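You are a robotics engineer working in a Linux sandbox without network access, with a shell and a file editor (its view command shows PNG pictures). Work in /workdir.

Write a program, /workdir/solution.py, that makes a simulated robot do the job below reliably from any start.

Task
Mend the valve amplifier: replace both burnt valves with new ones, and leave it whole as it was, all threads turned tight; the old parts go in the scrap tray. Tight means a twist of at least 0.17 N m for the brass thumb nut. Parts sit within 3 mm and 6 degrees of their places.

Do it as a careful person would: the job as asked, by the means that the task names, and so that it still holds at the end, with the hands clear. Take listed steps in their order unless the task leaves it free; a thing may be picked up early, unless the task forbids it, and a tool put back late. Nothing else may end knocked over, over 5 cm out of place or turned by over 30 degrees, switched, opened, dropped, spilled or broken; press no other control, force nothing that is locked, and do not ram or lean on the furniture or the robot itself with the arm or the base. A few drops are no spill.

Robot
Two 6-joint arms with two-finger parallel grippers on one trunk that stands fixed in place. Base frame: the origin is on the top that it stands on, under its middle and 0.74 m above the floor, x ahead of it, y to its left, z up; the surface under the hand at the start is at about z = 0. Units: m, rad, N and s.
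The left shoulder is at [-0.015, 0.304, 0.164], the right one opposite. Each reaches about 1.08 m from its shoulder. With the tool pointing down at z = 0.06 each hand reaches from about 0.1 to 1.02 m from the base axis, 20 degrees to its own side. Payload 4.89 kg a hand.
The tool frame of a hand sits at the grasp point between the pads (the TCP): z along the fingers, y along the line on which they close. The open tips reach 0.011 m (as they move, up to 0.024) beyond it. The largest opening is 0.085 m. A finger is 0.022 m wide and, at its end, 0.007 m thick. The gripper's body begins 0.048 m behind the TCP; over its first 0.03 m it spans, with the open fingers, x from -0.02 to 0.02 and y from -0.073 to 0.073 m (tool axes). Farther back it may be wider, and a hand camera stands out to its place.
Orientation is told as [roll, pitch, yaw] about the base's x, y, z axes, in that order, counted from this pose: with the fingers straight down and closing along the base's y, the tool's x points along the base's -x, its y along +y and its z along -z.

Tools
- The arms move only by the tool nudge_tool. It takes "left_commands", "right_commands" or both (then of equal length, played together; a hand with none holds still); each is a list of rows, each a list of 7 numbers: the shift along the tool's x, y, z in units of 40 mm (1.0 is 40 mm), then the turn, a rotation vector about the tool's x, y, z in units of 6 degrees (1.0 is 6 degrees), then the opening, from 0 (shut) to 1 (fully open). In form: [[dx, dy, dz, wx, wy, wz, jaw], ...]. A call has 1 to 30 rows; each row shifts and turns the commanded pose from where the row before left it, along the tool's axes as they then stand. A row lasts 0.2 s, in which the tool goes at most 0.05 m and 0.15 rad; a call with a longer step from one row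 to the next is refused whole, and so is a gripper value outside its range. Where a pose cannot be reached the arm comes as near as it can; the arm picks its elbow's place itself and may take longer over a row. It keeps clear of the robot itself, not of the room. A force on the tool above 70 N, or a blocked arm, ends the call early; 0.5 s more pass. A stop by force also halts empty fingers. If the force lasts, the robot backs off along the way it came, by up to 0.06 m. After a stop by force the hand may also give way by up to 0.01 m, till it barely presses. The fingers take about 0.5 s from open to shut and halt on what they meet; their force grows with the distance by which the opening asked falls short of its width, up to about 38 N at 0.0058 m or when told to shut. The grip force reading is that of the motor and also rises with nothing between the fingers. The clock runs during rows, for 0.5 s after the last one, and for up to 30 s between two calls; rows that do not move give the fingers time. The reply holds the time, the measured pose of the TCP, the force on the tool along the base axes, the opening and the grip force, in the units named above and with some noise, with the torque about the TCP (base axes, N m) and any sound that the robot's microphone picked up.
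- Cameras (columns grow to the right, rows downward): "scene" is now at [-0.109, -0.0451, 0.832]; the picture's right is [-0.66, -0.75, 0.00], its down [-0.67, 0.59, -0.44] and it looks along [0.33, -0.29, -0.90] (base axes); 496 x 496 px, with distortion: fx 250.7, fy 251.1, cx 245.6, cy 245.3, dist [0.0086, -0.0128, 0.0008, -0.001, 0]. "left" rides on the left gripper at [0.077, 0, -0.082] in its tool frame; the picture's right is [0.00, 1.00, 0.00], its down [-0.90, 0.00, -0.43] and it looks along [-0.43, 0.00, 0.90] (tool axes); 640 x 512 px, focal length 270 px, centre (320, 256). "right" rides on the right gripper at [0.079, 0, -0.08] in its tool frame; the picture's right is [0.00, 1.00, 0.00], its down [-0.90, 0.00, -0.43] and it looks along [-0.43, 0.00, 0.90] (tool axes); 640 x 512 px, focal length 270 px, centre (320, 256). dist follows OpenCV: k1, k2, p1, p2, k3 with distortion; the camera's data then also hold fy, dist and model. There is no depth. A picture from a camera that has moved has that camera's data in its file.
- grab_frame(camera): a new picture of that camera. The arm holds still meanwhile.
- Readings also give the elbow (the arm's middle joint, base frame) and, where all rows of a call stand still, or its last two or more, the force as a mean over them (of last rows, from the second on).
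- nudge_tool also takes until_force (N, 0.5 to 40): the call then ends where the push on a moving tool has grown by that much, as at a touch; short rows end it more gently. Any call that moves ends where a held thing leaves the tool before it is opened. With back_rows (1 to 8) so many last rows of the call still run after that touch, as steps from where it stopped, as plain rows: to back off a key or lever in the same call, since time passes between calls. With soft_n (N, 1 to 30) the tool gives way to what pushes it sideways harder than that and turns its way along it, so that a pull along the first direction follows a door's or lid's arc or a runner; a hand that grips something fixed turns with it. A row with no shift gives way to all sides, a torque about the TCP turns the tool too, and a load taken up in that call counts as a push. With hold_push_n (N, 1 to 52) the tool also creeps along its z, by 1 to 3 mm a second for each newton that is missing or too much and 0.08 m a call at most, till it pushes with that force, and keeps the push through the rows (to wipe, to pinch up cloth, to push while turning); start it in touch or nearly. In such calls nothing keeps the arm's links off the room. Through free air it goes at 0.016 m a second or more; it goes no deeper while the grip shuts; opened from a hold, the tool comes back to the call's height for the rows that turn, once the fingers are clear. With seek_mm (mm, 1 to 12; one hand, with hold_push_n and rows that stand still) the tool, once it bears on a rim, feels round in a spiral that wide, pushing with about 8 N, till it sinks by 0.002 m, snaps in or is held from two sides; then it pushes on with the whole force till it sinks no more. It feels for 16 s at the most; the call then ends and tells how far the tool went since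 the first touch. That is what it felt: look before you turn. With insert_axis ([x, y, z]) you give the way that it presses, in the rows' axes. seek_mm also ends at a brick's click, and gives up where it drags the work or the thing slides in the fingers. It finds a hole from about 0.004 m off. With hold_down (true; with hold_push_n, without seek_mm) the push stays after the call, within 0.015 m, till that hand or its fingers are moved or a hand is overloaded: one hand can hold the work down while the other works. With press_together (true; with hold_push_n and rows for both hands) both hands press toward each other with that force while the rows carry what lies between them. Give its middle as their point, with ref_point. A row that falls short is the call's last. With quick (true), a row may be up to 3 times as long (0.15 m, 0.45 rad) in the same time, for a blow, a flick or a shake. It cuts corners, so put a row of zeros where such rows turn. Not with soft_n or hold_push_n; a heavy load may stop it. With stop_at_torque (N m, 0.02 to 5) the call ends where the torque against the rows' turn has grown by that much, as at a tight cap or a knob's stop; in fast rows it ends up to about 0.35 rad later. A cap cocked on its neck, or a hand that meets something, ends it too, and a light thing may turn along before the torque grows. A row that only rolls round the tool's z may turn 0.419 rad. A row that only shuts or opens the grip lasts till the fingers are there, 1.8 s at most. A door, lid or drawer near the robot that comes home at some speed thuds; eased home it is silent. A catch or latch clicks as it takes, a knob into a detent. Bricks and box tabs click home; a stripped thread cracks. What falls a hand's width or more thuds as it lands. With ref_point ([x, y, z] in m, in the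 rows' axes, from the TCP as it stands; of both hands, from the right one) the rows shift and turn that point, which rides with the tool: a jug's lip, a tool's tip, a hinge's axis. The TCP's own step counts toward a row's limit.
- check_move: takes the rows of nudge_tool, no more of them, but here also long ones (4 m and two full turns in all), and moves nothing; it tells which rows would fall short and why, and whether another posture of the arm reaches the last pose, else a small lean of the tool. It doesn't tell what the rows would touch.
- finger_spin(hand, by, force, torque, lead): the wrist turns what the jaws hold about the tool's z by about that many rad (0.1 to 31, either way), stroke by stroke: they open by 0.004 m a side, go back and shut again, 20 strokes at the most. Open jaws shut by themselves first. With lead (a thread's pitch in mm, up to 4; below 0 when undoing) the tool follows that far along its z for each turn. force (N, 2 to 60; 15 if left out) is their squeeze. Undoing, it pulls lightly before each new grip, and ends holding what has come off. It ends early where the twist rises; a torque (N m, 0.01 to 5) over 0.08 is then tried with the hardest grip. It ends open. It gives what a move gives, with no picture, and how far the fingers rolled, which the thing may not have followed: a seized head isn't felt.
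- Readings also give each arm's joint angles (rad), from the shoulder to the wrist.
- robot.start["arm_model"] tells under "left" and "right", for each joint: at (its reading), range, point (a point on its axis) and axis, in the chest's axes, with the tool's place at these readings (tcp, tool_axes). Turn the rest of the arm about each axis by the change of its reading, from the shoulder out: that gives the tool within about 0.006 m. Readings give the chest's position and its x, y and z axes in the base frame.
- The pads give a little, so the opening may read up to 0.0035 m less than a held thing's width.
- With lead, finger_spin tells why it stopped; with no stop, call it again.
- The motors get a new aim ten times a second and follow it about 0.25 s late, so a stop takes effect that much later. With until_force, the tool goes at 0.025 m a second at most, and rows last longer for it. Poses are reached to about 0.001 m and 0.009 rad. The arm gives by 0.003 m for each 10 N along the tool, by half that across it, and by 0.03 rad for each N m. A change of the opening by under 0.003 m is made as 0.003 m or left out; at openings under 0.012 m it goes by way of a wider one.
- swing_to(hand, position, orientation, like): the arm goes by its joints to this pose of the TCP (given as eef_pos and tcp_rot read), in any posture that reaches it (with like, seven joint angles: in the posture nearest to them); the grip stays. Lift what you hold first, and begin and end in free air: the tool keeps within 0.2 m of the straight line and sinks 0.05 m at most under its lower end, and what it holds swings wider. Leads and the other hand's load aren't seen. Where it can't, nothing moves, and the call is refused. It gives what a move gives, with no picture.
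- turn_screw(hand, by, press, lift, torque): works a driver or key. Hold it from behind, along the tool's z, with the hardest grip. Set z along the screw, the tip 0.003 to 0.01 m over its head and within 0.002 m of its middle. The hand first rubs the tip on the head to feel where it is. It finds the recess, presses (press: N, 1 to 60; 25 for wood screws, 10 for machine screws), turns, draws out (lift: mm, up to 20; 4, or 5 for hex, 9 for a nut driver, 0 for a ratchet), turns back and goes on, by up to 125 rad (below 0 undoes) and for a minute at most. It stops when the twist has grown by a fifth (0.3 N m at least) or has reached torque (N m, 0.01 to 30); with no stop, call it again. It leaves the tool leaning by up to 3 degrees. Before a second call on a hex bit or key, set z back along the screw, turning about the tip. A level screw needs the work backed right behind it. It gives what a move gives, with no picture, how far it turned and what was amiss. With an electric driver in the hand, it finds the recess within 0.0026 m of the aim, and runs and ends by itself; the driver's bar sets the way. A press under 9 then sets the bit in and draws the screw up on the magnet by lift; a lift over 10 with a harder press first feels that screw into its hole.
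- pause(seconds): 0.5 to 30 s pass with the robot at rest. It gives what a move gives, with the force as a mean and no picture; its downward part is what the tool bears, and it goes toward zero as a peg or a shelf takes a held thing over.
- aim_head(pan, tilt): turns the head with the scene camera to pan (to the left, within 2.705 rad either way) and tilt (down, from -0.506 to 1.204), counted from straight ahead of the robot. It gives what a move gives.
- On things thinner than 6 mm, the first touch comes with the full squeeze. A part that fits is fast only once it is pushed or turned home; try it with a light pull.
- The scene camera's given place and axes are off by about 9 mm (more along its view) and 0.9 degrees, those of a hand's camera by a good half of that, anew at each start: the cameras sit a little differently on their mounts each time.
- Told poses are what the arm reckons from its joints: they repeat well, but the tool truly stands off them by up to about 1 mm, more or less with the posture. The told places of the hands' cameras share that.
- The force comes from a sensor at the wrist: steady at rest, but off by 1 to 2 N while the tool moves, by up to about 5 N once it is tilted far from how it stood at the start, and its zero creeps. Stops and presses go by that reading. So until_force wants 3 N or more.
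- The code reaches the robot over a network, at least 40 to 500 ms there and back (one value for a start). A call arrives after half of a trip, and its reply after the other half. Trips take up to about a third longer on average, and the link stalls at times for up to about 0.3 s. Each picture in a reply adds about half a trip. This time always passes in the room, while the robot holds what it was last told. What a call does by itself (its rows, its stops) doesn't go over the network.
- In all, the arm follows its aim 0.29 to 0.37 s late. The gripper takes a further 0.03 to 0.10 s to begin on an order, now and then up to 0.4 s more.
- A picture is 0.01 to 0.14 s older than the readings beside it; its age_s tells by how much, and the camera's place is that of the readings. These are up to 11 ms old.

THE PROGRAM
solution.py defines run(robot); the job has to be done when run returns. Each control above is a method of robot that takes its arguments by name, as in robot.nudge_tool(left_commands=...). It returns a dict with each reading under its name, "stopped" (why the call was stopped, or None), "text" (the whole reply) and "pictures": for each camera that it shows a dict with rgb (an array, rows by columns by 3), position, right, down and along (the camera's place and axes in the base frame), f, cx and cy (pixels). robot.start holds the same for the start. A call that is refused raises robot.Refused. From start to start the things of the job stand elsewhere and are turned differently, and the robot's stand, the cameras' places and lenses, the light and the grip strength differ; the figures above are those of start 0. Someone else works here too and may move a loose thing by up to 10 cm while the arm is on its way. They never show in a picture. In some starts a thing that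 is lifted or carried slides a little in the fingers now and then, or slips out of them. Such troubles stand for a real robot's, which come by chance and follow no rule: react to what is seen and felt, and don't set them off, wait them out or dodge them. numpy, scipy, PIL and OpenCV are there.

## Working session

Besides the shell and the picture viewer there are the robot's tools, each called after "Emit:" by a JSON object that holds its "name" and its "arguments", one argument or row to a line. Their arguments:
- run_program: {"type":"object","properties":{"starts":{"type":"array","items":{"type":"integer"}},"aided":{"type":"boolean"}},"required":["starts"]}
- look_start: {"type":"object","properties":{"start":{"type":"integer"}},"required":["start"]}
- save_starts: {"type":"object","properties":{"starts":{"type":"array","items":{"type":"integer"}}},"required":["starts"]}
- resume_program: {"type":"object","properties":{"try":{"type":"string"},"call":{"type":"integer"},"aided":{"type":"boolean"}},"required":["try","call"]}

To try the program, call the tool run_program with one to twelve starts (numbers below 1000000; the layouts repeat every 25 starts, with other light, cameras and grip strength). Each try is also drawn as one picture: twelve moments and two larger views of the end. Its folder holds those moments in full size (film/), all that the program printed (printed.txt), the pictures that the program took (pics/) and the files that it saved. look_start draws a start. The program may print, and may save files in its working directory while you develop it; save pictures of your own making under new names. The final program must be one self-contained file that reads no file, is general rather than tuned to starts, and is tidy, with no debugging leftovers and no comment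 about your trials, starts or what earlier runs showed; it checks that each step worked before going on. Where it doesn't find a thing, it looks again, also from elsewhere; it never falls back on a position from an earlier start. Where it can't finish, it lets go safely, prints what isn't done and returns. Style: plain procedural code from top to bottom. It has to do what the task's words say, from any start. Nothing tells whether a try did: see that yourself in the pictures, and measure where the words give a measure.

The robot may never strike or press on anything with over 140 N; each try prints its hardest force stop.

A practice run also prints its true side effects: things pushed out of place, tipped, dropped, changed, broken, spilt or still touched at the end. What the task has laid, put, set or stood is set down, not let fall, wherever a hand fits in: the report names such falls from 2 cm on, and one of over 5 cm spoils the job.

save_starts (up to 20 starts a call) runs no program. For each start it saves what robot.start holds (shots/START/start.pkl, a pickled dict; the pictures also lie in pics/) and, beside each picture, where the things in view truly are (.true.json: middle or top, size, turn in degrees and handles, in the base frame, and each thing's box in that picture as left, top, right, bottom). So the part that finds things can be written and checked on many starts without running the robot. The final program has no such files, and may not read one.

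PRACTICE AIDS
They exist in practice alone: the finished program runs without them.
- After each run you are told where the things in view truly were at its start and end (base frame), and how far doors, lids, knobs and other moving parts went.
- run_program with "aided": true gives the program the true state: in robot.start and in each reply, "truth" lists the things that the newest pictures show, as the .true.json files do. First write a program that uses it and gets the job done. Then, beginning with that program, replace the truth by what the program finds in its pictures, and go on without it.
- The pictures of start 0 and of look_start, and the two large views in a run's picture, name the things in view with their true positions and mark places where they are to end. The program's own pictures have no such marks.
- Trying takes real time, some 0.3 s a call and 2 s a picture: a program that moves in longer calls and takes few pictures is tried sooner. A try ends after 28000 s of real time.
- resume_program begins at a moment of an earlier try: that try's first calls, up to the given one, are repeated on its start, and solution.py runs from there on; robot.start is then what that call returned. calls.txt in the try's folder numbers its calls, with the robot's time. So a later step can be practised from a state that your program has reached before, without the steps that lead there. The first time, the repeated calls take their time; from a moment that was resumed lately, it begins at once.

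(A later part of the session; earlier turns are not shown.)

```bash
cd /workdir && cat src/c_move.py src/d_see.py
```

```text
# ---------------------------------------------------------------- moving

def measured(hand="right"):
    reply = STATE["reply"]
    turn = Rotation.from_euler("xyz", reply[hand + "_tcp_rot"]).as_matrix()
    return frame(reply[hand + "_eef_pos"], turn) @ DOWN


def reading(name):
    return np.array(STATE["reply"]["right_" + name])


def rows_through(start, poses, gap):
    rows = []
    for pose in poses:
        step = inverse(start) @ pose
        rows.append([*(step[:3, 3] / 0.04), *(turn_of(step) / np.radians(6)), gap / 0.085])
        start = pose
    return np.array(rows).tolist()


def play(poses, gap=None, **options):
    """Take the right hand through these frames; returns why it stopped early, or None."""
    if gap is not None:
        STATE["gap"] = gap
    for first in range(0, len(poses), 30):
        part = poses[first:first + 30]
        reply = STATE["robot"].nudge_tool(right_commands=rows_through(STATE["tool"], part, STATE["gap"]), **options)
        STATE["reply"] = reply
        stopped = reply["stopped"] or ("out of reach" if "out of reach" in reply["text"] else None)
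        if stopped or "hold_push_n" in options:
            STATE["tool"] = measured()
            return stopped
        pressed = np.linalg.norm(reading("contact_force")) > 7
        STATE["tool"] = between(part[-1], measured(), 0 if pressed else 0.5)
    return None


def line_to(goal, step=0.03, start=None):
    start = STATE["tool"] if start is None else start
    distance, angle = apart(start, goal)
    count = int(max(distance / step, angle / 0.12)) + 1
    return [between(start, goal, (i + 1) / count) for i in range(count)]


def slide(goal, step=0.03, gap=None, **options):
    """Move in a straight line."""
    return play(line_to(goal, step), gap, **options)


def rise(height, step=0.03, **options):
    return slide(shifted(STATE["tool"], UP * height), step, **options)


def settle(goal):
    """Bring the tool to a frame close by, as exactly as it goes."""
    for _ in range(5):
        stopped = slide(goal, 0.005, until_force=6)
        STATE["tool"] = measured()
        distance, angle = apart(STATE["tool"], goal)
        if stopped or distance < 0.0007 and angle < 0.007:
            return


def reach_in(goal):
    """Move the open fingers along their length to a frame; False where something is in their way."""
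    slide(backed(goal, apart(STATE["tool"], goal)[0] - 0.005))
    slide(goal, 0.005, until_force=6)
    return apart(measured(), goal)[0] < 0.005


def set_jaws(gap):
    play([STATE["tool"]], gap)
    return float(reading("finger_gap"))


def frames_along(path, side=1):
    """Tool frames along joint waypoints, spaced to fit into rows."""
    fine = skeleton(np.vstack([joint_steps(a, b, 0.005) for a, b in zip(path, path[1:])]), side)[0]
    poses = [fine[0]]
    for pose in fine[1:-1]:
        distance, angle = apart(poses[-1], pose)
        if distance > 0.03 or angle > 0.11:
            poses.append(pose)
    return poses[1:] + [fine[-1]]


def load_balls():
    return None if STATE["held"] is None else STATE["held"]["balls"]


def robot_agrees(poses, gap):
    """Whether the robot itself finds these frames in reach."""
    rows = rows_through(STATE["tool"], poses[::-(len(poses) // 30 + 1)][::-1], gap)
    return "fall short" not in STATE["robot"].check_move(right_commands=rows)["text"]


def travel(goal, gap=None):
    """Go to a tool frame through free air. False, with nothing moved, where there is no way."""
    joints = joints_for(goal)
    gap = STATE["gap"] if gap is None else gap
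    width = max(gap, float(reading("finger_gap")))
    if joints is None or clearance(joints, width, load_balls())[0] < 0.002:
        return False
    start = joints_for(STATE["tool"])
    start = np.delete(reading("joint angles"), 2) if start is None else start
    path = find_path(start, joints, width, load_balls())
    if path is None or not robot_agrees(frames_along(path), gap):
        return False
    stopped = play(frames_along(path), gap)
    if stopped or apart(measured(), goal)[0] > 0.012:
        raise Trouble(f"a move through the air fell short ({stopped})")
    return True


def take_working_posture(hand):
    """An arm that leans backward over its foot swings round, high up and by way of the robot's back."""
    if abs(STATE["reply"][hand + "_joint angles"][0]) > 2:
        joints = [0.0, -0.07, 1.41, 1.34, np.pi / 2, 0.0]
        position = skeleton(joints, 1 if hand == "right" else -1)[0][0, :3, 3]
        STATE["reply"] = STATE["robot"].swing_to(hand=hand, position=position.tolist(), orientation=[0, 0, 0],
                                                 like=np.insert(joints, 2, 0).tolist())
        STATE["tool"] = measured()


def room_at(tool, gap, skip=(), load=None):
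    """The least room that the hand has in coming to a frame along its fingers and leaving it upward."""
    joints = [joints_for(pose) for pose in (tool, backed(tool, HOVER / 2), backed(tool, HOVER), shifted(tool, UP * HOVER))]
    if any(q is None for q in joints) or np.ptp(joints, axis=0).max() > 1.2:
        return -1.0
    return clearance(np.array(joints), gap, load, skip, low=True).min()


def play_left(poses, gap):
    """Take the left hand through these frames, and note the room that its arm then takes."""
    for first in range(0, len(poses), 30):
        rows = rows_through(measured("left"), poses[first:first + 30], gap)
        STATE["reply"] = STATE["robot"].nudge_tool(left_commands=rows)
        if STATE["reply"]["stopped"]:
            break
    _, centres, radii, link = arm_balls(np.delete(STATE["reply"]["left_joint angles"], 2))
    low, high = [centres[0] * [1, -1, 1] + side * radii[:, None] for side in (-1, 1)]
    THINGS["left arm"] = (np.eye(4), [np.array([low[link == i].min(0), high[link == i].max(0)]) for i in range(1, 8)])
    THINGS["left hand"] = (measured("left"), HAND_BOXES)
    if STATE["reply"]["stopped"] or apart(measured("left"), poses[-1])[0] > 0.01:
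        raise Trouble(f"the left arm fell short ({STATE['reply']['stopped']})")


def slide_left(goal, gap):
    play_left(line_to(goal, 0.02, measured("left")), gap)


def swing_left(joints, gap):
    play_left(frames_along([np.delete(STATE["reply"]["left_joint angles"], 2), np.array(joints)], -1), gap)
# ---------------------------------------------------------------- seeing

def view_of(picture, on_hand):
    """A picture with its camera's frame, how far away the right arm is in it, and a mask of the rest."""
    axes = Rotation.from_matrix(np.column_stack([picture["right"], picture["down"], picture["along"]]))
    rgb = np.float32(picture["rgb"])
    view = {"told": frame(picture["position"], axes.as_matrix()), "on_hand": on_hand, "tool": measured(), "rgb": rgb,
            "open": np.ones(rgb.shape[:2], np.float32), "dist": picture.get("dist"),
            "focus": np.array([picture["f"], picture.get("fy", picture["f"])]),
            "middle": np.array([picture["cx"], picture["cy"]]) - 0.5}
    tools, links, radii, _ = arm_balls(np.delete(reading("joint angles"), 2))
    hand = hand_balls(float(reading("finger_gap")))[10:]
    centres = np.vstack([links[0, :40], apply(tools[0], hand[:, :3])]) - camera_of(view)[:3, 3]
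    radii = np.r_[radii[:40] - 0.005, hand[:, 3] + 0.002]
    depth = rays_of(view) @ centres.T
    inside = radii ** 2 + depth ** 2 - np.sum(centres ** 2, 1)
    depth = np.where((depth > 0) & (inside > 0), depth - np.sqrt(np.abs(inside)), 9).min(2)
    view["depth"] = cv2.resize(np.float32(depth), rgb.shape[1::-1], interpolation=cv2.INTER_NEAREST)
    return masked(view, depth < 9)


def camera_of(view, fix=None):
    return view["told"] @ (STATE["fix"] if fix is None else fix) if view["on_hand"] else view["told"]


def rays_of(view):
    """Directions of sight on a coarse grid over the picture."""
    rows, columns = view["open"].shape
    rays = np.dstack(np.meshgrid(np.arange(1.5, columns, 4), np.arange(1.5, rows, 4)))
    rays = np.dstack([(rays - view["middle"]) / view["focus"], np.ones(rays.shape[:2])])
    return rays / np.linalg.norm(rays, axis=2, keepdims=True) @ camera_of(view)[:3, :3].T


def masked(view, hidden):
    shown = cv2.resize(np.float32(~hidden), view["open"].shape[::-1], interpolation=cv2.INTER_NEAREST)
    return {**view, "open": view["open"] * shown}


def without(view, things, level=0.0):
    """The view with these things masked out, where they stand above this height."""
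    eye, rays = camera_of(view)[:3, 3], rays_of(view)
    far = eye + rays * ((eye[2] - level - 0.004 * (level > 0.002)) / np.maximum(-rays[..., 2:], 0.1))
    for place, boxes in things:
        view = masked(view, behind(eye, far, place, [bounds + [[-0.003], [0.003]] for bounds in boxes]))
    return view


def project(view, points, fix=None):
    local = apply(inverse(camera_of(view, fix)), points)
    ray = local[..., :2] / np.maximum(local[..., 2:], 1e-3)
    if view["dist"] is not None:
        square = np.minimum(np.sum(ray ** 2, -1, keepdims=True), 3)
        ray = ray * (1 + view["dist"][0] * square + view["dist"][1] * square ** 2)
    return ray * view["focus"] + view["middle"]


def sample(image, pixels):
    """The image at these pixels; 0 outside."""
    flat_list = np.float32(pixels).reshape(-1, 2)
    padded = np.pad(flat_list, ((0, -len(flat_list) % 1024), (0, 0))).reshape(-1, 1024, 2)
    values = cv2.remap(image, padded, None, cv2.INTER_LINEAR)
    return values.reshape(-1, *image.shape[2:])[:len(flat_list)].reshape(pixels.shape[:-1] + image.shape[2:])


def behind(eye, points, place, boxes):
    """Which of the points a thing's boxes hide from an eye."""
    start, ends = apply(inverse(place), eye), apply(inverse(place), points)
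    way = ends - start + 1e-9
    hidden = np.zeros(points.shape[:-1], bool)
    for low, high in boxes:
        a, b = (low + 0.0005 - start) / way, (high - 0.0005 - start) / way
        hidden |= np.maximum(np.minimum(a, b).max(-1), 0) < np.minimum(np.maximum(a, b).min(-1), 1)
    return hidden


def in_sight(view, points, things):
    eye = camera_of(view)[:3, 3]
    seen = sample(view["depth"], project(view, points)) > np.linalg.norm(points - eye, axis=-1) + 0.02
    for place, boxes in things:
        seen &= ~behind(eye, points, place, boxes)
    return seen


def patch(x, y, z, colour):
    """Rows (x, y, z, r, g, b) of a colour pattern."""
    return [(a, b, z, *colour) for a in np.atleast_1d(x) for b in np.atleast_1d(y)]


def shades(rgb, colours):
    """Lab values for matching with these colours, without glare; where they are equally red, without shadow too."""
    if np.ptp(colours[:, 0]) == 0:
        rgb = np.minimum(rgb * colours[0, 0] / np.maximum(rgb[..., :1], 30), 255)
    return cv2.cvtColor(np.float32(np.minimum(rgb, colours.max(0)) / 255), cv2.COLOR_RGB2Lab)


def likeness(view, pattern, spots):
    """How well the picture matches a pattern laid at each (x, y, yaw), from -1 to 1."""
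    pattern = np.array(pattern)
    ground = spots[:, :1] + 1j * spots[:, 1:2] + np.exp(1j * spots[:, 2:]) * (pattern[:, 0] + 1j * pattern[:, 1])
    pixels = project(view, np.dstack([ground.real, ground.imag, 0 * ground.real + pattern[:, 2]]))
    weight = np.float32(sample(view["open"], pixels) > 0.99)[..., None]
    count = weight.sum(1, keepdims=True) + 1e-6
    labs = [shades(rgb, pattern[:, 3:]) for rgb in (sample(view["rgb"], pixels), pattern[None, :, 3:])]
    seen, wanted = [weight * (lab - (weight * lab).sum(1, keepdims=True) / count) for lab in labs]
    shared, mine, theirs = [np.sum(a * b, (1, 2)) for a, b in ((seen, wanted), (seen, seen), (wanted, wanted))]
    strength = np.sqrt(np.maximum(mine, 0.5 * theirs) * theirs) + 1e-6
    return shared / strength * np.minimum(count.ravel() / len(pattern) + 0.2, 1)


def search(view, pattern, area, step, yaws, wanted=1):
    """The best matches of a pattern within area (x0, x1, y0, y1), as (likeness, frame)."""
    spots = np.array(np.meshgrid(np.arange(*area[:2], step), np.arange(*area[2:], step), yaws)).reshape(3, -1).T
    spots = spots[sample(view["open"], project(view, spots * [1, 1, 0] + UP * pattern[0][2])) > 0]
    if not len(spots):
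        return []
    scores = np.concatenate([likeness(view, pattern, part) for part in np.array_split(spots, len(spots) // 8000 + 1)])
    steps = np.array([step, step, np.ptp(yaws) / len(yaws)])
    around = np.array(np.meshgrid(*[np.linspace(-1, 1, 5)] * 3)).reshape(3, -1).T * steps
    matches = []
    for _ in range(wanted + 2):
        spot = spots[scores.argmax()]
        scores[np.linalg.norm(spots[:, :2] - spot[:2], axis=1) < 0.025] = -1
        for scale in (0.8, 0.4, 0.2):
            near = likeness(view, pattern, spot + around * scale)
            spot = spot + around[near.argmax()] * scale
        if all(np.linalg.norm(place[:2, 3] - spot[:2]) > 0.025 for _, place in matches):
            matches.append((near.max(), flat(spot[0], spot[1], 0, spot[2])))
    return sorted(matches, key=lambda match: -match[0])[:wanted]


def edge(start, end, count, contrast):
    """Rows (point, direction, colour step from its right side to its left) along a straight edge."""
    points = np.linspace(start, end, count + 2)[1:-1]
    return np.hstack([points, np.tile([*np.subtract(end, start), *contrast], (count, 1))])


def rectangle(x0, x1, y0, y1, z, contrast, spacing=0.005):
    ends = np.array([[x0, y0, z], [x1, y0, z], [x1, y1, z], [x0, y1, z], [x0, y0, z]])
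    return np.vstack([edge(a, b, int(np.linalg.norm(b - a) / spacing), contrast) for a, b in zip(ends, ends[1:])])


def circle(x, y, z, radius, contrast, count=24):
    angle = np.arange(count) * 2 * np.pi / count
    spokes = np.c_[np.cos(angle), np.sin(angle), 0 * angle]
    return np.hstack([[x, y, z] + radius * spokes, np.cross(UP, spokes), np.tile(contrast, (count, 1))])


def ring(x, y, z, radius, colour, count):
    return [(*row[:3], *colour) for row in circle(x, y, z, radius, colour, count)]


def edges_at(place, edges):
    return np.hstack([apply(place, edges[:, :3]), edges[:, 3:6] @ place[:3, :3].T, edges[:, 6:]])


def normals(view, place, edges, fix=None):
    """The pixels of edges, and the directions across them."""
    pixels = project(view, apply(place, edges[:, :3]), fix)
    along = project(view, apply(place, edges[:, :3] + 1e-4 * edges[:, 3:6]), fix) - pixels
    return pixels, along[:, ::-1] * [1, -1] / (np.linalg.norm(along, axis=1, keepdims=True) + 1e-12)


def contrast_of(steps, edges):
    """How much of these colour steps, given per edge, is of the sort that the edge has."""
    size = np.linalg.norm(edges[:, 6:9], axis=1, keepdims=True)
    return np.where(size > 0, np.einsum("ijk,ik->ij", steps, edges[:, 6:9]) / (size + 1e-9), np.linalg.norm(steps, axis=2))


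def find_edges(view, place, edges, reach, fix):
    """For each model edge: the pixel where the picture has it, its normal and its strength."""
    pixels, normal = normals(view, place, edges, fix)
    offsets = np.arange(-reach - 1.5, reach + 1.6, 0.5)
    line = pixels[:, None] + normal[:, None] * offsets[:, None]
    colours = sum(sample(view["rgb"], line + side * normal[:, None, ::-1] * [-1, 1]) for side in (-1.2, 0, 1.2)) / 3
    slope = contrast_of(colours[:, 4:] - colours[:, :-4], edges)
    offsets = offsets[2:-2]
    peak = (np.sqrt(np.maximum(slope, 0)) * np.exp(-0.5 * (offsets / reach) ** 2))[:, 1:-1].argmax(1) + 1
    rows = np.arange(len(edges))
    for _ in range(2):
        peak = np.clip(peak + np.argmax([slope[rows, peak + side] for side in (-1, 0, 1)], 0) - 1, 1, len(offsets) - 2)
    a, b, c = (slope[rows, peak + side] for side in (-1, 0, 1))
    offset = offsets[peak] + 0.25 * np.clip((a - c) / np.minimum(a - 2 * b + c, -1e-6), -1, 1)
    return pixels + normal * offset[:, None], normal, np.where((b >= a) & (b >= c), b, 0)


def visible_edges(view, model, place, fix=None):
    edges = model["edges"](apply(inverse(place), camera_of(view, fix)[:3, 3]))
    return edges[in_sight(view, apply(place, edges[:, :3]), [(place, model["boxes"]), *model["others"]])]


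def moved(place, model, by):
    return place @ model["pivot"] @ frame(by[:3], by[3:6]) @ inverse(model["pivot"])


def scan(view, model, place, spans):
    """Try all shifts and turns up to spans; returns how well the best one fits the picture, and that one."""
    edges = visible_edges(view, model, place)
    if len(edges) < 10:
        return 0.0, np.zeros(6)
    changes = np.array(list(product(*[np.linspace(-span, span, 15 if span else 1) for span in spans])))
    pixels = project(view, np.stack([apply(moved(place, model, by), edges[:, :3]) for by in changes], axis=1))
    across = 2.2 * normals(view, place, edges)[1][:, None]
    steps = sample(view["rgb"], pixels + across) - sample(view["rgb"], pixels - across)
    scores = np.tanh(contrast_of(steps, edges) / 50).mean(0)
    best = np.argmax(scores - 0.03 * np.sum((changes / np.maximum(spans, 1e-9)) ** 2, axis=1))
    return scores[best], changes[best]


def fit(views, model, place, freedom, first=np.zeros(6), reaches=(4, 3, 3, 2, 2), calibrate=False):
    """Move a thing's frame, from a first change on, till its edges lie on those in the pictures.

    freedom is how far it may be off along and about the axes of the model's pivot. With calibrate,
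    the hand camera's mounting is fitted too. Returns the frame and the share of the visible edges
    that were found where they belong.
    """
    scale = np.r_[freedom, np.array([0.005, 0.005, 0.005, 0.01, 0.01, 0.01]) * calibrate]
    free = np.flatnonzero(scale)
    change = np.r_[first, np.zeros(6)]

    def frames(values):
        return moved(place, model, values), STATE["fix"] @ frame(values[6:9], values[9:])

    def misses(values):
        now, fix = frames(values)
        return np.concatenate([np.sum((project(view, apply(now, points), fix) - pixels) * normal, 1)
                               for view, points, pixels, normal, _ in found])

    for reach in reaches:
        now, fix = frames(change)
        seen = [(view, visible_edges(view, model, now, fix)) for view in views]
        found = [(view, edges[:, :3], *find_edges(view, now, edges, reach, fix)) for view, edges in seen if len(edges)]
        if not found:
            return place, 0.0
        trust = np.clip((np.concatenate([item[4] for item in found]) - 5) / 20, 0, 1)
        for _ in range(3):
            miss = misses(change)
            slopes = np.array([misses(change + 1e-3 * scale * np.eye(12)[i]) - miss for i in free]).T * 1e3
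            weighted = slopes.T * trust / (1 + (miss / max(0.25 * reach, 0.8)) ** 2)
            change[free] -= scale[free] * np.linalg.solve(weighted @ slopes + np.eye(len(free)),
                                                          weighted @ miss + change[free] / scale[free])
    miss = misses(change)
    now, STATE["fix"] = frames(change)
    STATE["dev"] = (found, miss, trust)
    return now, np.sum((np.abs(miss) < 1.3) & (trust > 0.1)) / max(len(trust), 20)


GRID = np.dstack(np.meshgrid(np.arange(-0.1, 0.6, 0.004), np.arange(-1.2, 0.5, 0.004), 0.0))


def bare_wood(view):
    """For each cell of the bench: how near a view shows it, whether as plain wood, whether with a lead or the like."""
    rgb = cv2.GaussianBlur(view["rgb"], (0, 0), 1.0) + 1
    red, green, blue = rgb.transpose(2, 0, 1)
    warm = (red > 1.15 * green) & (green > 1.4 * blue) & (red > 110)
    usual = np.median(rgb[warm], axis=0) if warm.any() else np.array(WOOD)
    tint = green / red - usual[1] / usual[0]
    glare = (red > 0.95 * usual[0]) & (tint > 0)
    wood = glare | (red > 0.42 * usual[0]) & (np.abs(tint) < 0.1) & (blue / red < usual[2] / usual[0] + 0.17)
    steep = cv2.morphologyEx(np.log(green), cv2.MORPH_GRADIENT, np.ones((3, 3))) > 0.22
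    slim = cv2.morphologyEx((green + blue) / red, cv2.MORPH_TOPHAT, np.ones((13, 13))) > 0.2
    pixels = project(view, GRID)
    shown = sample(view["open"], pixels) > 0.99
    nearness = shown / np.linalg.norm(GRID - camera_of(view)[:3, 3], axis=2)
    return nearness, shown * sample(np.float32(wood & ~steep), pixels), shown * sample(np.float32(slim), pixels)


def map_bench(views):
    """Note how far each cell of the bench is from odds and ends, and from anything not seen to be free."""
    nearness, wood, slim = np.stack([bare_wood(without(view, THINGS.values())) for view in views], axis=1)
    slim = np.take_along_axis(slim, nearness.argmax(0)[None], 0)[0] > 0.5
    wood = np.sum(wood * nearness ** 3, 0) > 0.35 * np.sum(nearness ** 3, 0)
    wood = (cv2.medianBlur(np.uint8(wood), 3) > 0) & ~slim | STATE["vacated"]
    known = np.zeros_like(wood)
    for place, boxes in THINGS.values():
        known |= box_distance(GRID + 0.003 * UP, place, boxes) < 0.03
    STATE["clutter"], STATE["unsure"] = distances(wood | known), distances(wood)


def distances(free):
    return cv2.distanceTransform(np.uint8(free), cv2.DIST_L2, 5) * 0.004


def note_vacated(place, boxes):
    """The bench is free where a thing has been taken away."""
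    STATE["vacated"] |= box_distance(GRID + 0.01 * UP, place, boxes) < 0.012
    for name in ("clutter", "unsure"):
        STATE[name] = distances((STATE[name] > 0) | STATE["vacated"])


def bench_distance(name, points):
    return sample(STATE[name], (points[..., :2] - GRID[0, 0, :2]) / 0.004)
```

```bash
cd /workdir && cat src/e_things.py src/f_find.py
```

```text
# ---------------------------------------------------------------- the things of the job
#
# A kind of thing has boxes that contain it, a colour pattern to find it by (with the step and the
# least likeness of that search), its edges for an eye, and the width and height at which the jaws
# take it. "freedom" is how far it may be from where it is expected, along and about its own axes;
# "play" is the same for it in the fingers, in the tool's axes. Its frame lies under its middle, with
# x along its length; a valve's frame lies at the tips of its pins, with z along the valve.

WOOD, RED, BLACK, GREY = (182, 135, 70), (105, 65, 55), (62, 57, 50), (140, 130, 115)
BRASS, YELLOW, BLUE, GREEN = (215, 160, 45), (150, 120, 50), (85, 100, 135), (75, 125, 65)
BROWN, WHITE, SOOT, ORANGE = (85, 48, 20), (170, 155, 135), (42, 36, 32), (182, 108, 58)
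DARKER, LIGHTER, GOLDEN, GREYER, EITHER = (-0.8, -1, -0.4), (1, 1, 1), (1, 0.7, 0), (-1, -0.2, 0.6), (0, 0, 0)
STUDS, SOCKETS = (-0.078, 0.078), (-0.044, 0.0, 0.044)
DECK = 0.055
FLATS = np.radians(15)      # a valve's glass has twelve flats, turned by this against the square of its pins
UPRIGHT = {"rest": np.eye(4), "freedom": (0.005, 0.005, 0, 0, 0, 0.05), "play": (0.003, 0.0005, 0.003, 0, 0.015, 0),
           "period": np.pi, "least": 0.45, "share": 0.5}

AMPLIFIER_EDGES = np.vstack(
    [rectangle(x - 0.0145, x + 0.0145, 0.065, 0.1124, 0.1065, LIGHTER, 0.004) for x in (-0.065, 0.065)]
    + [rectangle(-0.0855, 0.0855, -0.046, -0.0302, 0.055, (0.5, 1, -0.2), 0.007),
       rectangle(-0.1196, 0.1196, -0.0496, 0.1196, 0.054, DARKER, 0.012),
       circle(0, 0.091, 0.0945, 0.0117, (-0.6, 0.2, 1), 12)])
CLOSED_EDGES = np.vstack([AMPLIFIER_EDGES, rectangle(-0.095, 0.095, -0.027, 0.027, 0.159, DARKER, 0.01)]
                         + [circle(x, 0, 0.172, 0.0121, GOLDEN, 20) for x in STUDS])
AMPLIFIER = {
    **UPRIGHT,
    "boxes": [box(-0.119, 0.119, -0.049, 0.119, 0, 0.053), box(0.07, 0.1, -0.065, -0.049, 0.01, 0.042),
              box(-0.1, -0.03, 0.066, 0.112, 0.05, 0.105), box(0.03, 0.1, 0.066, 0.112, 0.05, 0.105),
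              box(-0.011, 0.011, 0.08, 0.102, 0.05, 0.094)]
    + [box(x - 0.005, x + 0.005, -0.005, 0.005, 0.05, 0.171) for x in STUDS],
    "patterns": [patch((-0.111, 0.111), (-0.035, 0.0, 0.04, 0.08, 0.11), 0.055, RED)
    + patch((-0.08, -0.04, 0.0, 0.04, 0.08), 0.052, 0.055, RED)
    + patch((-0.07, -0.035, 0.0, 0.035, 0.07), -0.038, 0.055, YELLOW)
    + patch((-0.065, 0.065), (0.074, 0.089, 0.104), 0.106, GREY)
    + patch((-0.09, -0.04, 0.04, 0.09), (0.078, 0.1), 0.104, BLACK)
    + patch((-0.004, 0.004), (0.087, 0.095), 0.095, BLUE)
    + patch((-0.132, 0.132), (-0.03, 0.03, 0.09), 0.054, WOOD)
    + patch((-0.09, -0.02, 0.05), (-0.062, 0.14), 0.054, WOOD)],
    "edges": lambda eye: AMPLIFIER_EDGES, "step": 0.012, "period": 2 * np.pi, "least": 0.3, "width": 0.07}
CLOSED_PATTERN = (AMPLIFIER["patterns"][0] + patch((-0.055, -0.02, 0.02, 0.055), (-0.016, 0.016), 0.159, BLACK)
                  + patch((-0.084, -0.072, 0.072, 0.084), (-0.005, 0.005), 0.172, BRASS))

CAGE = {
    **UPRIGHT,
    "boxes": [box(-0.095, 0.095, -0.027, 0.027, 0, 0.104), box(-0.025, 0.025, -0.006, 0.006, 0.104, 0.124)],
    "patterns": [patch((-0.088, -0.06, -0.03, 0.03, 0.06, 0.088), (-0.02, 0.02), 0.104, BLACK)
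    + patch((-0.085, -0.03, 0.03, 0.085), (-0.036, 0.036), 0.104, WOOD)
    + patch((-0.104, 0.104), (-0.015, 0.015), 0.104, WOOD)],
    "edges": lambda eye: rectangle(-0.095, 0.095, -0.027, 0.027, 0.104, (-1, -0.4, -0.2), 0.004),
    "step": 0.008, "width": 0.012, "grip": 0.131}

BAR = {
    **UPRIGHT,
    "boxes": [box(-0.088, 0.088, -0.01, 0.01, 0, 0.012)],
    "patterns": [patch((-0.085, -0.068, -0.035, 0.0, 0.035, 0.068, 0.085), (-0.006, 0.006), 0.012, ORANGE)
    + patch((-0.08, -0.04, 0.0, 0.04, 0.08), (-0.018, 0.018), 0.006, WOOD)
    + patch((-0.096, 0.096), (-0.005, 0.005), 0.006, WOOD)],
    "edges": lambda eye: np.vstack([rectangle(-0.088, 0.088, -0.01, 0.01, 0.012, EITHER, 0.004)]
                                   + [circle(x, 0, 0.012, 0.004, (-1, -0.4, 0), 16) for x in STUDS]),
    "step": 0.006, "width": 0.02, "grip": 0.026}


def nut_pattern(top, hole, around):
    return ring(0, 0, 0.013, 0.009, top, 12) + ring(0, 0, 0.013, 0.001, hole, 4) + ring(0, 0, 0.008, 0.019, around, 12)


NUT = {
    **UPRIGHT,
    "boxes": [box(-0.012, 0.012, -0.012, 0.012, 0, 0.013)],
    "patterns": [nut_pattern(BRASS, BROWN, WOOD), nut_pattern((55, 35, 5), (20, 6, 0), (110, 75, 35))],
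    "edges": lambda eye: np.vstack([circle(0, 0, 0.013, 0.0121, EITHER, 28), circle(0, 0, 0.013, 0.003, DARKER, 16)]),
    "freedom": (0.005, 0.005, 0, 0, 0, 0), "play": (0.003, 0.0003, 0.002, 0, 0, 0),
    "step": 0.003, "period": 0, "share": 0.65, "width": 0.025, "grip": 0.027}

TRAY = {
    **UPRIGHT,
    "boxes": [box(-0.055, 0.055, -0.075, 0.075, 0, 0.004)]
    + [box(x - 0.002, x + 0.002, -0.075, 0.075, 0, 0.032) for x in (-0.053, 0.053)]
    + [box(-0.055, 0.055, y - 0.002, y + 0.002, 0, 0.032) for y in (-0.073, 0.073)],
    "patterns": [patch((-0.048, 0.048), np.linspace(-0.068, 0.068, 5), 0.03, GREEN)
    + patch((-0.025, 0.025), (-0.068, -0.03, 0.03, 0.068), 0.03, GREEN)
    + patch((-0.064, 0.064), (-0.06, -0.02, 0.02, 0.06), 0.026, WOOD)
    + patch((-0.035, 0.0, 0.035), (-0.084, 0.084), 0.026, WOOD)],
    "edges": lambda eye: rectangle(-0.0548, 0.0548, -0.0748, 0.0748, 0.032, (-1, 0.3, 0), 0.007),
    "step": 0.01, "least": 0.55, "share": 0.55}

HOLDER = {
    **UPRIGHT,
    "boxes": [box(-0.03, 0.03, -0.07, 0.07, 0, 0.022)],
    "patterns": [[row for y in (-0.035, 0.035) for row in patch((-0.005, 0.005), (y - 0.005, y + 0.005), 0.022, BROWN)
                + patch((-0.017, 0.017), (y - 0.012, y, y + 0.012), 0.022, WOOD) + patch(0, (y - 0.017, y + 0.017), 0.022, WOOD)]],
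    "edges": lambda eye: np.vstack([rectangle(-0.03, 0.03, -0.07, 0.07, 0.022, EITHER, 0.01)]
                                   + [circle(0, y, 0.022, 0.011, DARKER, 24) for y in (-0.035, 0.035)]),
    "step": 0.006, "least": 0.6, "share": 0.8}

LEAFLET_PATTERN = (patch(0, np.linspace(-0.195, 0.195, 9), 0.008, BROWN) + patch(0, np.linspace(-0.195, 0.195, 5), 0.085, BROWN)
                   + patch(-0.008, np.linspace(-0.195, 0.195, 9), 0, WOOD) + patch(0.012, np.linspace(-0.195, 0.195, 5), 0.115, WHITE))


def valve_edges(eye):
    """The outline of a valve's base, anode and dome. Seen from the top, the glass mirrors and hides what is in it."""
    out = np.hypot(*eye[:2])
    slant = np.arctan2(out, eye[2] - 0.0685)
    rim = circle(0, 0, 0.0145, 0.0161, GREYER, 48)
    near = rim[:, 0] > 0.016 ** 2 / out
    edges = [rim[near] if eye[2] > 0.014 else rim[~near] * [1, 1, 1, -1, -1, -1, 1, 1, 1]]
    dome = circle(0, 0, 0.0015, 0.0141, EITHER, 40) if slant < 0.85 else circle(0, 0, 0.001, 0.0125, GREYER, 32)
    dome = edges_at(frame((0, 0, 0.0685), (0, slant, 0)), dome)
    edges.append(dome[dome[:, 2] > 0.068])
    if out > 0.04 and slant < 0.85:
        bands = np.vstack([circle(0, 0, 0.031, 0.016, EITHER, 40), circle(0, 0, 0.062, 0.0142, EITHER, 48)])
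        edges.append(bands[bands[:, 0] > 0.008])
    for radius, low, high, count in [(0.0159, 0.014, 0.031, 9), (0.0102, 0.039, 0.06, 9), (0.0125, 0.062, 0.069, 4)]:
        if out > 0.04 and (slant > 0.85 or radius > 0.015):
            x, y = radius ** 2 / out, radius * np.sqrt(1 - (radius / out) ** 2)
            edges += [edge((x, y, low), (x, y, high), count, GREYER), edge((x, -y, high), (x, -y, low), count, GREYER)]
    return edges_at(flat(0, 0, 0, np.arctan2(eye[1], eye[0])), np.vstack(edges))


VALVE = {
    "boxes": [box(-0.007, 0.007, -0.007, 0.007, 0, 0.014), box(-0.0145, 0.0145, -0.0145, 0.0145, 0.014, 0.081)],
    "patterns": [patch((-0.024, -0.019, -0.014), (-0.012, -0.004, 0.004, 0.012), 0.017, SOOT)
    + patch((-0.002, 0.006, 0.014), (-0.005, 0.005), 0.016, BLACK) + patch((0.026, 0.032), (-0.007, 0.007), 0.016, SOOT)
    + patch((-0.024, -0.015), (-0.021, 0.021), 0.016, WOOD) + patch((-0.004, 0.005, 0.014, 0.032), (-0.016, 0.016), 0.016, WOOD)
    + patch((-0.038, 0.046), (-0.01, 0.01), 0.016, WOOD)],
    "rest": frame((-0.041, 0, 0.0174), (0, np.radians(92.6), 0)),
    "freedom": (0, 0.005, 0.005, 0.1, 0, 0), "play": (0.002, 0.0005, 0.003, 0.02, 0.03, 0.02),
    "edges": valve_edges, "step": 0.007, "period": 2 * np.pi, "least": 0.5, "share": 0.5, "width": 0.0285, "grip": 0.07}

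END_FOR_END = inverse(VALVE["rest"]) @ flat(0.01, 0, 0, np.pi) @ VALVE["rest"]

PINS = np.array(list(product((-0.006, 0.006), (-0.006, 0.006), [0.0016])))
PIN_EDGES = np.vstack([circle(0, 0, 0.014, 0.0153, DARKER, 48)] + [circle(*pin, 0.0017, LIGHTER, 12) for pin in PINS])

SEATS = {"cage": flat(0, 0, DECK), "bar": flat(0, 0, 0.142),
         **{f"nut {i}": flat(x, 0, 0.159) for i, x in enumerate(STUDS)},
         **{f"valve {i}": flat(x, 0, 0.058) for i, x in enumerate(SOCKETS)}}
NUTS, SPARES = ("nut 0", "nut 1"), ("spare 0", "spare 1")
THREAD_TURNS = 6.3          # turns of a nut, 1 mm each, from where its thread takes to its seat
MEETING = flat(0.33, -0.03, 0.36, -1.0) @ frame(turn=(0, np.pi / 2, 0))     # the left hand, holding a valve upright
STANDS = ((0.3, -0.3), (0.38, -0.32), (0.25, -0.24), (0.38, -0.24))         # the right hand, while the left arm swings
IN_LEFT_HAND = frame((0.019, 0, 0.011), (0, -np.pi / 2, 0))
KINDS = {"amplifier": AMPLIFIER, "cage": CAGE, "bar": BAR, "nut": NUT, "tray": TRAY, "holder": HOLDER,
         "valve": VALVE, "spare": VALVE}


def kind_of(name):
    return KINDS[name.split()[0]]


def put(name, place):
    """Note where a thing is; what is mounted on the amplifier goes with it."""
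    THINGS[name] = (place, kind_of(name)["boxes"])
    if name == "amplifier":
        for part, seat in MOUNTED.items():
            put(part, place @ seat)


def put_leaflet(front):
    """The leaflets stand in a row behind the work, each a board leaning back on a block."""
    THINGS["leaflet block"] = (flat(front, 0), [box(0, 0.5, -2, 2, 0, 0.105), box(-0.006, 0.5, -2, 2, 0.08, 0.118)])
    THINGS["leaflet"] = (frame((front, 0, 0.1), (0, 0.6, 0)), [box(0, 0.3, -2, 2, 0, 0.33)])


def place_of(name):
    return THINGS[name][0]


def model_of(name):
    """What a thing's fit needs: its edges, the boxes that hide them, its own and other things', and a pivot."""
    kind, parts = kind_of(name), MOUNTED if name == "amplifier" else {}
    boxes = kind["boxes"] + [bounds + seat[:3, 3] for part, seat in parts.items() for bounds in kind_of(part)["boxes"]]
    others = [thing for other, thing in THINGS.items() if other != name and other not in parts]
    if STATE["held"] and STATE["held"]["name"] != name:
        others.append((measured() @ STATE["held"]["grip"], kind_of(STATE["held"]["name"])["boxes"]))
    return {"edges": kind["edges"], "boxes": [] if kind is VALVE else boxes, "others": others,
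            "pivot": frame((0, 0, 0.045 if kind is VALVE else 0))}


def hold(name, grip):
    """Note that a thing is in the right hand, at this frame in the tool's frame."""
    if name in THINGS:
        STATE["taken from"] = (THINGS.pop(name)[0], MOUNTED.pop(name, None))
    balls = balls_of(kind_of(name)["boxes"])
    STATE["held"] = {"name": name, "grip": grip, "balls": np.c_[apply(grip, balls[:, :3]), balls[:, 3]]}


def holding():
    """The name of what the right hand holds, or None."""
    return STATE["held"] and STATE["held"]["name"]


def is_lying(name):
    return abs(place_of(name)[2, 2]) < 0.5


def middle_of(name):
    return apply(place_of(name), (0, 0, 0.04 if kind_of(name) is VALVE else 0.01))


def is_in_tray(name):
    return bool(np.all(np.abs(apply(inverse(place_of("tray")), middle_of(name))[:2]) < (0.05, 0.07)))


# ---------------------------------------------------------------- finding the things

def look():
    play([STATE["tool"]] * 2)
    return view_of(STATE["robot"].grab_frame(camera="right")["pictures"]["right"], True)


def shows(tool, point, others):
    """Whether the camera would see a point from this tool frame."""
    joints, camera = joints_for(tool), tool @ CAMERA_MOUNT
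    x, y, depth = apply(inverse(camera), point)
    if joints is None or abs(x) > 0.8 * depth or not -0.7 * depth < y < 0.15 * depth:
        return False
    _, centres, radii, link = arm_balls(joints)
    sight = np.linspace(camera[:3, 3], point, 20)
    blocked = np.linalg.norm(sight[:, None] - centres[0, link < 5], axis=2) < radii[link < 5] + 0.01
    return not blocked.any() and not any(behind(sight[0], sight[-1:], *thing)[0] for thing in others)


def views_of(point, height, others=()):
    """Look at a point from one side after another, from about this height above it."""
    bearing = np.arctan2(*(point[:2] - FOOT)[::-1])
    for yaw in bearing + np.array([0, -1.4, 1.4, -2.6, 2.6]):
        for out, up, lean in ((0, 0, 0), (0.06, 0, 0), (0, 0.06, 0), (0.11, 0.06, 0), (-0.06, 0.06, 0), (0, 0, -0.4), (0, 0, 0.4)):
            x, y, z = point + [out * np.cos(bearing), out * np.sin(bearing), 0]
            tool = backed(from_above(x, y, z, yaw, lean), height + up) @ frame((-0.02, 0, 0))
            if shows(tool, point, others) and travel(tool):
                yield look()
                break


def matches(name, view, around, spread, wanted=3):
    """Where a picture shows something like this thing near a frame and at its height, as (likeness, frame)."""
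    kind = kind_of(name)
    ground = around @ inverse(kind["rest"])
    x, y, z = ground[:3, 3]
    yaws = yaw_of(ground) + np.arange(-kind["period"] / 2, kind["period"] / 2 + 1e-3, 0.17)
    view, area = without(view, model_of(name)["others"], z), (x - spread, x + spread, y - spread, y + spread)
    patterns = [np.add(pattern, (0, 0, z, 0, 0, 0)) for pattern in kind["patterns"]]
    found = [match for pattern in patterns for match in search(view, pattern, area, kind["step"], yaws, wanted)]
    return [(score, shifted(place, UP * z) @ kind["rest"])
            for score, place in sorted(found, key=lambda match: -match[0]) if score > kind["least"]]


def measure(name, view, *places, freedom=None):
    """Fit a thing's edges near the best of these frames, favouring the first. Where they are found, its place is noted."""
    kind, model = kind_of(name), model_of(name)
    freedom = np.array(freedom or kind["freedom"])
    scans = [(*scan(view, model, place, 1.8 * freedom), place) for place in places]
    fits = [(score, *fit([view], model, place, freedom, change))
            for score, change, place in sorted(scans, key=lambda item: -item[0])[:3]]
    _, place, share = max(fits, key=lambda item: item[0] + item[2] + 0.12 * (apart(item[1], places[0])[1] < 1))
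    if share > kind["share"]:
        put(name, place)
    return share > kind["share"]


def locate(name, view, spread=0.02):
    """Find a thing in a picture, at or near its last place."""
    places = [place for _, place in matches(name, view, place_of(name), spread)]
    if kind_of(name) is VALVE:
        places += [place @ END_FOR_END for place in places]
    return measure(name, view, place_of(name), *places)


def views_around_thing(name):
    """Pictures of the place of a thing and of more and more around it, each with how far around."""
    point = middle_of(name)
    for height, spread in ((0.2, 0.13), (0.3, 0.16), (0.4, 0.3)):
        yield from ((view, spread) for view in views_of(point, height))


def find(name):
    """Look for a thing that may have been moved."""
    if not any(locate(name, view, spread) for view, spread in views_around_thing(name)):
        raise Trouble(f"the {name} is not to be found")


def floor_under(name):
    """The height of what is under the middle of a thing: cage, deck, tray or bench."""
    x, y, _ = apply(inverse(place_of("amplifier")), middle_of(name))
    if "cage" in MOUNTED and abs(x) < 0.095 and abs(y) < 0.027:
        return 0.159
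    if abs(x) < 0.12 and -0.05 < y < 0.12:
        return DECK
    return 0.004 if is_in_tray(name) else 0


def find_fallen(name):
    """Look for a thing that has slipped out: back on its seat, on the bench, on the amplifier or in the tray."""
    fallen, seat = place_of(name), STATE["taken from"][1]
    for view, spread in views_around_thing(name):
        locate("amplifier", view)
        if seat is not None and measure(name, view, place_of("amplifier") @ seat, freedom=(0.001, 0.001, 0.002, 0, 0, 0)):
            MOUNTED[name] = seat
            return put(name, place_of("amplifier") @ seat)
        for level in (0, DECK, 0.159, 0.004):
            put(name, shifted(fallen, UP * level))
            if locate(name, view, spread) and floor_under(name) == level:
                return
    put(name, fallen)
    raise Trouble(f"the {name} has fallen and is not to be found")


def approach(name, go):
    """Go toward a thing by calling go, and look at it; where it is not there any more, find it and go again.

    Returns what go returned, and the picture.
    """
    seen_elsewhere = False
    for _ in range(6):
        before = place_of(name)
        result = go()
        view = look()
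        in_place = locate(name, view) or seen_elsewhere
        if not in_place:
            find(name)
        distance, angle = apart(before, place_of(name))
        same = distance < 0.007 and (angle < 0.1 or kind_of(name) is NUT)
        if in_place and same:
            return result, view
        seen_elsewhere = same
    raise Trouble(f"the {name} does not stay where it is seen")


def measure_held(view):
    """See how the thing in the hand really sits."""
    name, grip = holding(), STATE["held"]["grip"]
    play = kind_of(name)["play"]
    model, place = {**model_of(name), "pivot": inverse(grip) @ frame((0, 0, 0.012))}, view["tool"] @ grip
    _, change = scan(view, model, place, (0.007, 0, 0.009, 0, 3.3 * play[4], 0))
    place, share = fit([view], model, place, play, change)
    if share > 0.5:
        hold(name, inverse(view["tool"]) @ place)


def measure_pins(place, view):
    """The frame of a valve whose pins face the camera, with x and y along their square; None if they are not seen."""
    busy = cv2.GaussianBlur(cv2.morphologyEx(view["rgb"][..., 1], cv2.MORPH_GRADIENT, np.ones((5, 5))), (0, 0), 2)
    shifts = np.linspace(-0.005, 0.005, 15)
    places = [place @ flat(x, y, 0, roll) for x, y, roll in product(shifts, shifts, np.radians(np.arange(-45, 45, 4)))]
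    scores = sample(busy, project(view, np.array([apply(place, PINS) for place in places]))).prod(1)
    model = {"edges": lambda eye: PIN_EDGES, "boxes": [], "others": [], "pivot": np.eye(4)}
    place, share = fit([view], model, places[scores.argmax()], (0.001, 0.001, 0.003, 0.05, 0.05, 0.05), reaches=(5, 4, 3, 3, 2, 2))
    return place if share > 0.6 else None


def views_around():
    """Pictures from the start, then from higher up and from the head, without swinging the shoulder."""
    robot = STATE["robot"]
    yield STATE["first view"]
    heading = reading("joint angles")[0]
    for out, yaw in ((0.3, 0), (0.3, -1.3), (0.3, 1.3), (0.42, 0), (0.2, 0)):
        x, y, _ = apply(flat(*FOOT, 0, heading), (out, 0.134, 0))
        if travel(from_above(x, y, 0.46, yaw)):
            yield look()
    for pan in (-0.4, -1.0):
        STATE["reply"] = robot.aim_head(pan=pan, tilt=1.05)
        yield view_of(robot.grab_frame(camera="scene")["pictures"]["scene"], False)


def without_amplifier(view):
    return without(view, [THINGS[name] for name in ("amplifier", *MOUNTED)])


def calibrate(place):
    """Measure the closed amplifier from all sides, and with it how the camera sits on the hand."""
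    MOUNTED.update(SEATS)
    put("amplifier", place)
    model = {**model_of("amplifier"), "edges": lambda eye: CLOSED_EDGES, "others": []}
    facing = yaw_of(place) + np.pi / 2
    high = [(0.05, 0.44, yaw, 0) for yaw in (0, 1.4, -1.4)]
    low = [(0.025, z, facing + turn, ahead) for turn, z, ahead in
           ((0, 0.25, 0.05), (1.57, 0.28, 0.05), (-1.57, 0.28, 0.05), (2.6, 0.25, 0), (-2.6, 0.25, 0))]
    views, STATE["fix"] = [], np.eye(4)
    for stations, least in ((high, 0.45), (low, 0.65)):
        for back, z, yaw, ahead in stations:
            x, y, _ = apply(place, (0, back, 0))
            tool = from_above(x + ahead * np.cos(yaw), y + ahead * np.sin(yaw), z, yaw)
            if any(travel(swung(tool, by)) for by in (0, 0.15, 0.3)):
                views.append(look())
        place, share = fit(views, model, place, (0.02, 0.02, 0, 0, 0, 0.1),
                           reaches=(14, 12, 10, 8, 6, 4, 3, 2, 2), calibrate=True)
        put("amplifier", place)
        if share < least:
            return False
    STATE["bench views"] = [without_amplifier(view) for view in views[:3]]
    return True


def find_amplifier():
    for _ in range(3):
        best = (0, None)
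        for view in views_around():
            found = search(view, CLOSED_PATTERN, (0.1, 0.44, -0.9, 0.1), 0.012, np.radians(np.arange(-180, 180, 10)))
            best = max([best, *found], key=lambda match: match[0])
            if best[0] > 0.72:
                break
        if best[1] is not None and calibrate(best[1]):
            return
        STATE["first view"] = look()
    raise Trouble("the amplifier is not to be found")


def survey(side):
    """Look over the bench beside the amplifier (left 1, right -1), and note what lies and stands there."""
    y = place_of("amplifier")[1, 3]
    views = list(islice(views_of(np.array([0.28, y + side * 0.24, 0]), 0.42), 2))
    STATE["bench views"] += [without_amplifier(view) for view in views]
    views = STATE["bench views"][:3] + views
    fronts = [match for view in views for match in search(view, LEAFLET_PATTERN, (0.4, 0.6, y - 0.2, y + 0.2), 0.006, [0.0])]
    score, front = max(fronts, key=lambda match: match[0], default=(0, None))
    if score > 0.7:
        put_leaflet(front[0, 3] - 0.002)
    for name in ("tray", "holder"):
        around = flat(0.28, y + side * 0.24)
        found = [(*match, view) for view in views if name not in THINGS for match in matches(name, view, around, 0.22, 1)]
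        any(measure(name, view, place) for _, place, view in sorted(found, key=lambda match: -match[0]))
    map_bench(STATE["bench views"])
    return views


def find_spares(views):
    """Look closely at whatever may be a new valve in these pictures, till both are known."""
    around = flat(0.28, place_of("amplifier")[1, 3] - 0.17) @ VALVE["rest"]
    found = [match for view in views for match in matches("spare", view, around, 0.24, 4)]
    tried = [place_of(name) for name in SPARES if name in THINGS]
    for _, place in sorted(found, key=lambda match: -match[0]):
        missing = [name for name in SPARES if name not in THINGS]
        middle = apply(place, (0, 0, 0.045))
        if not missing or any(np.linalg.norm(apply(other, (0, 0, 0.045)) - middle) < 0.025 for other in tried):
            continue
        tried.append(place)
        put(missing[0], place)
        if not any(locate(missing[0], view, 0.03) for view in islice(views_of(middle, 0.13, model_of(missing[0])["others"]), 2)):
            del THINGS[missing[0]]
    map_bench(STATE["bench views"])
```

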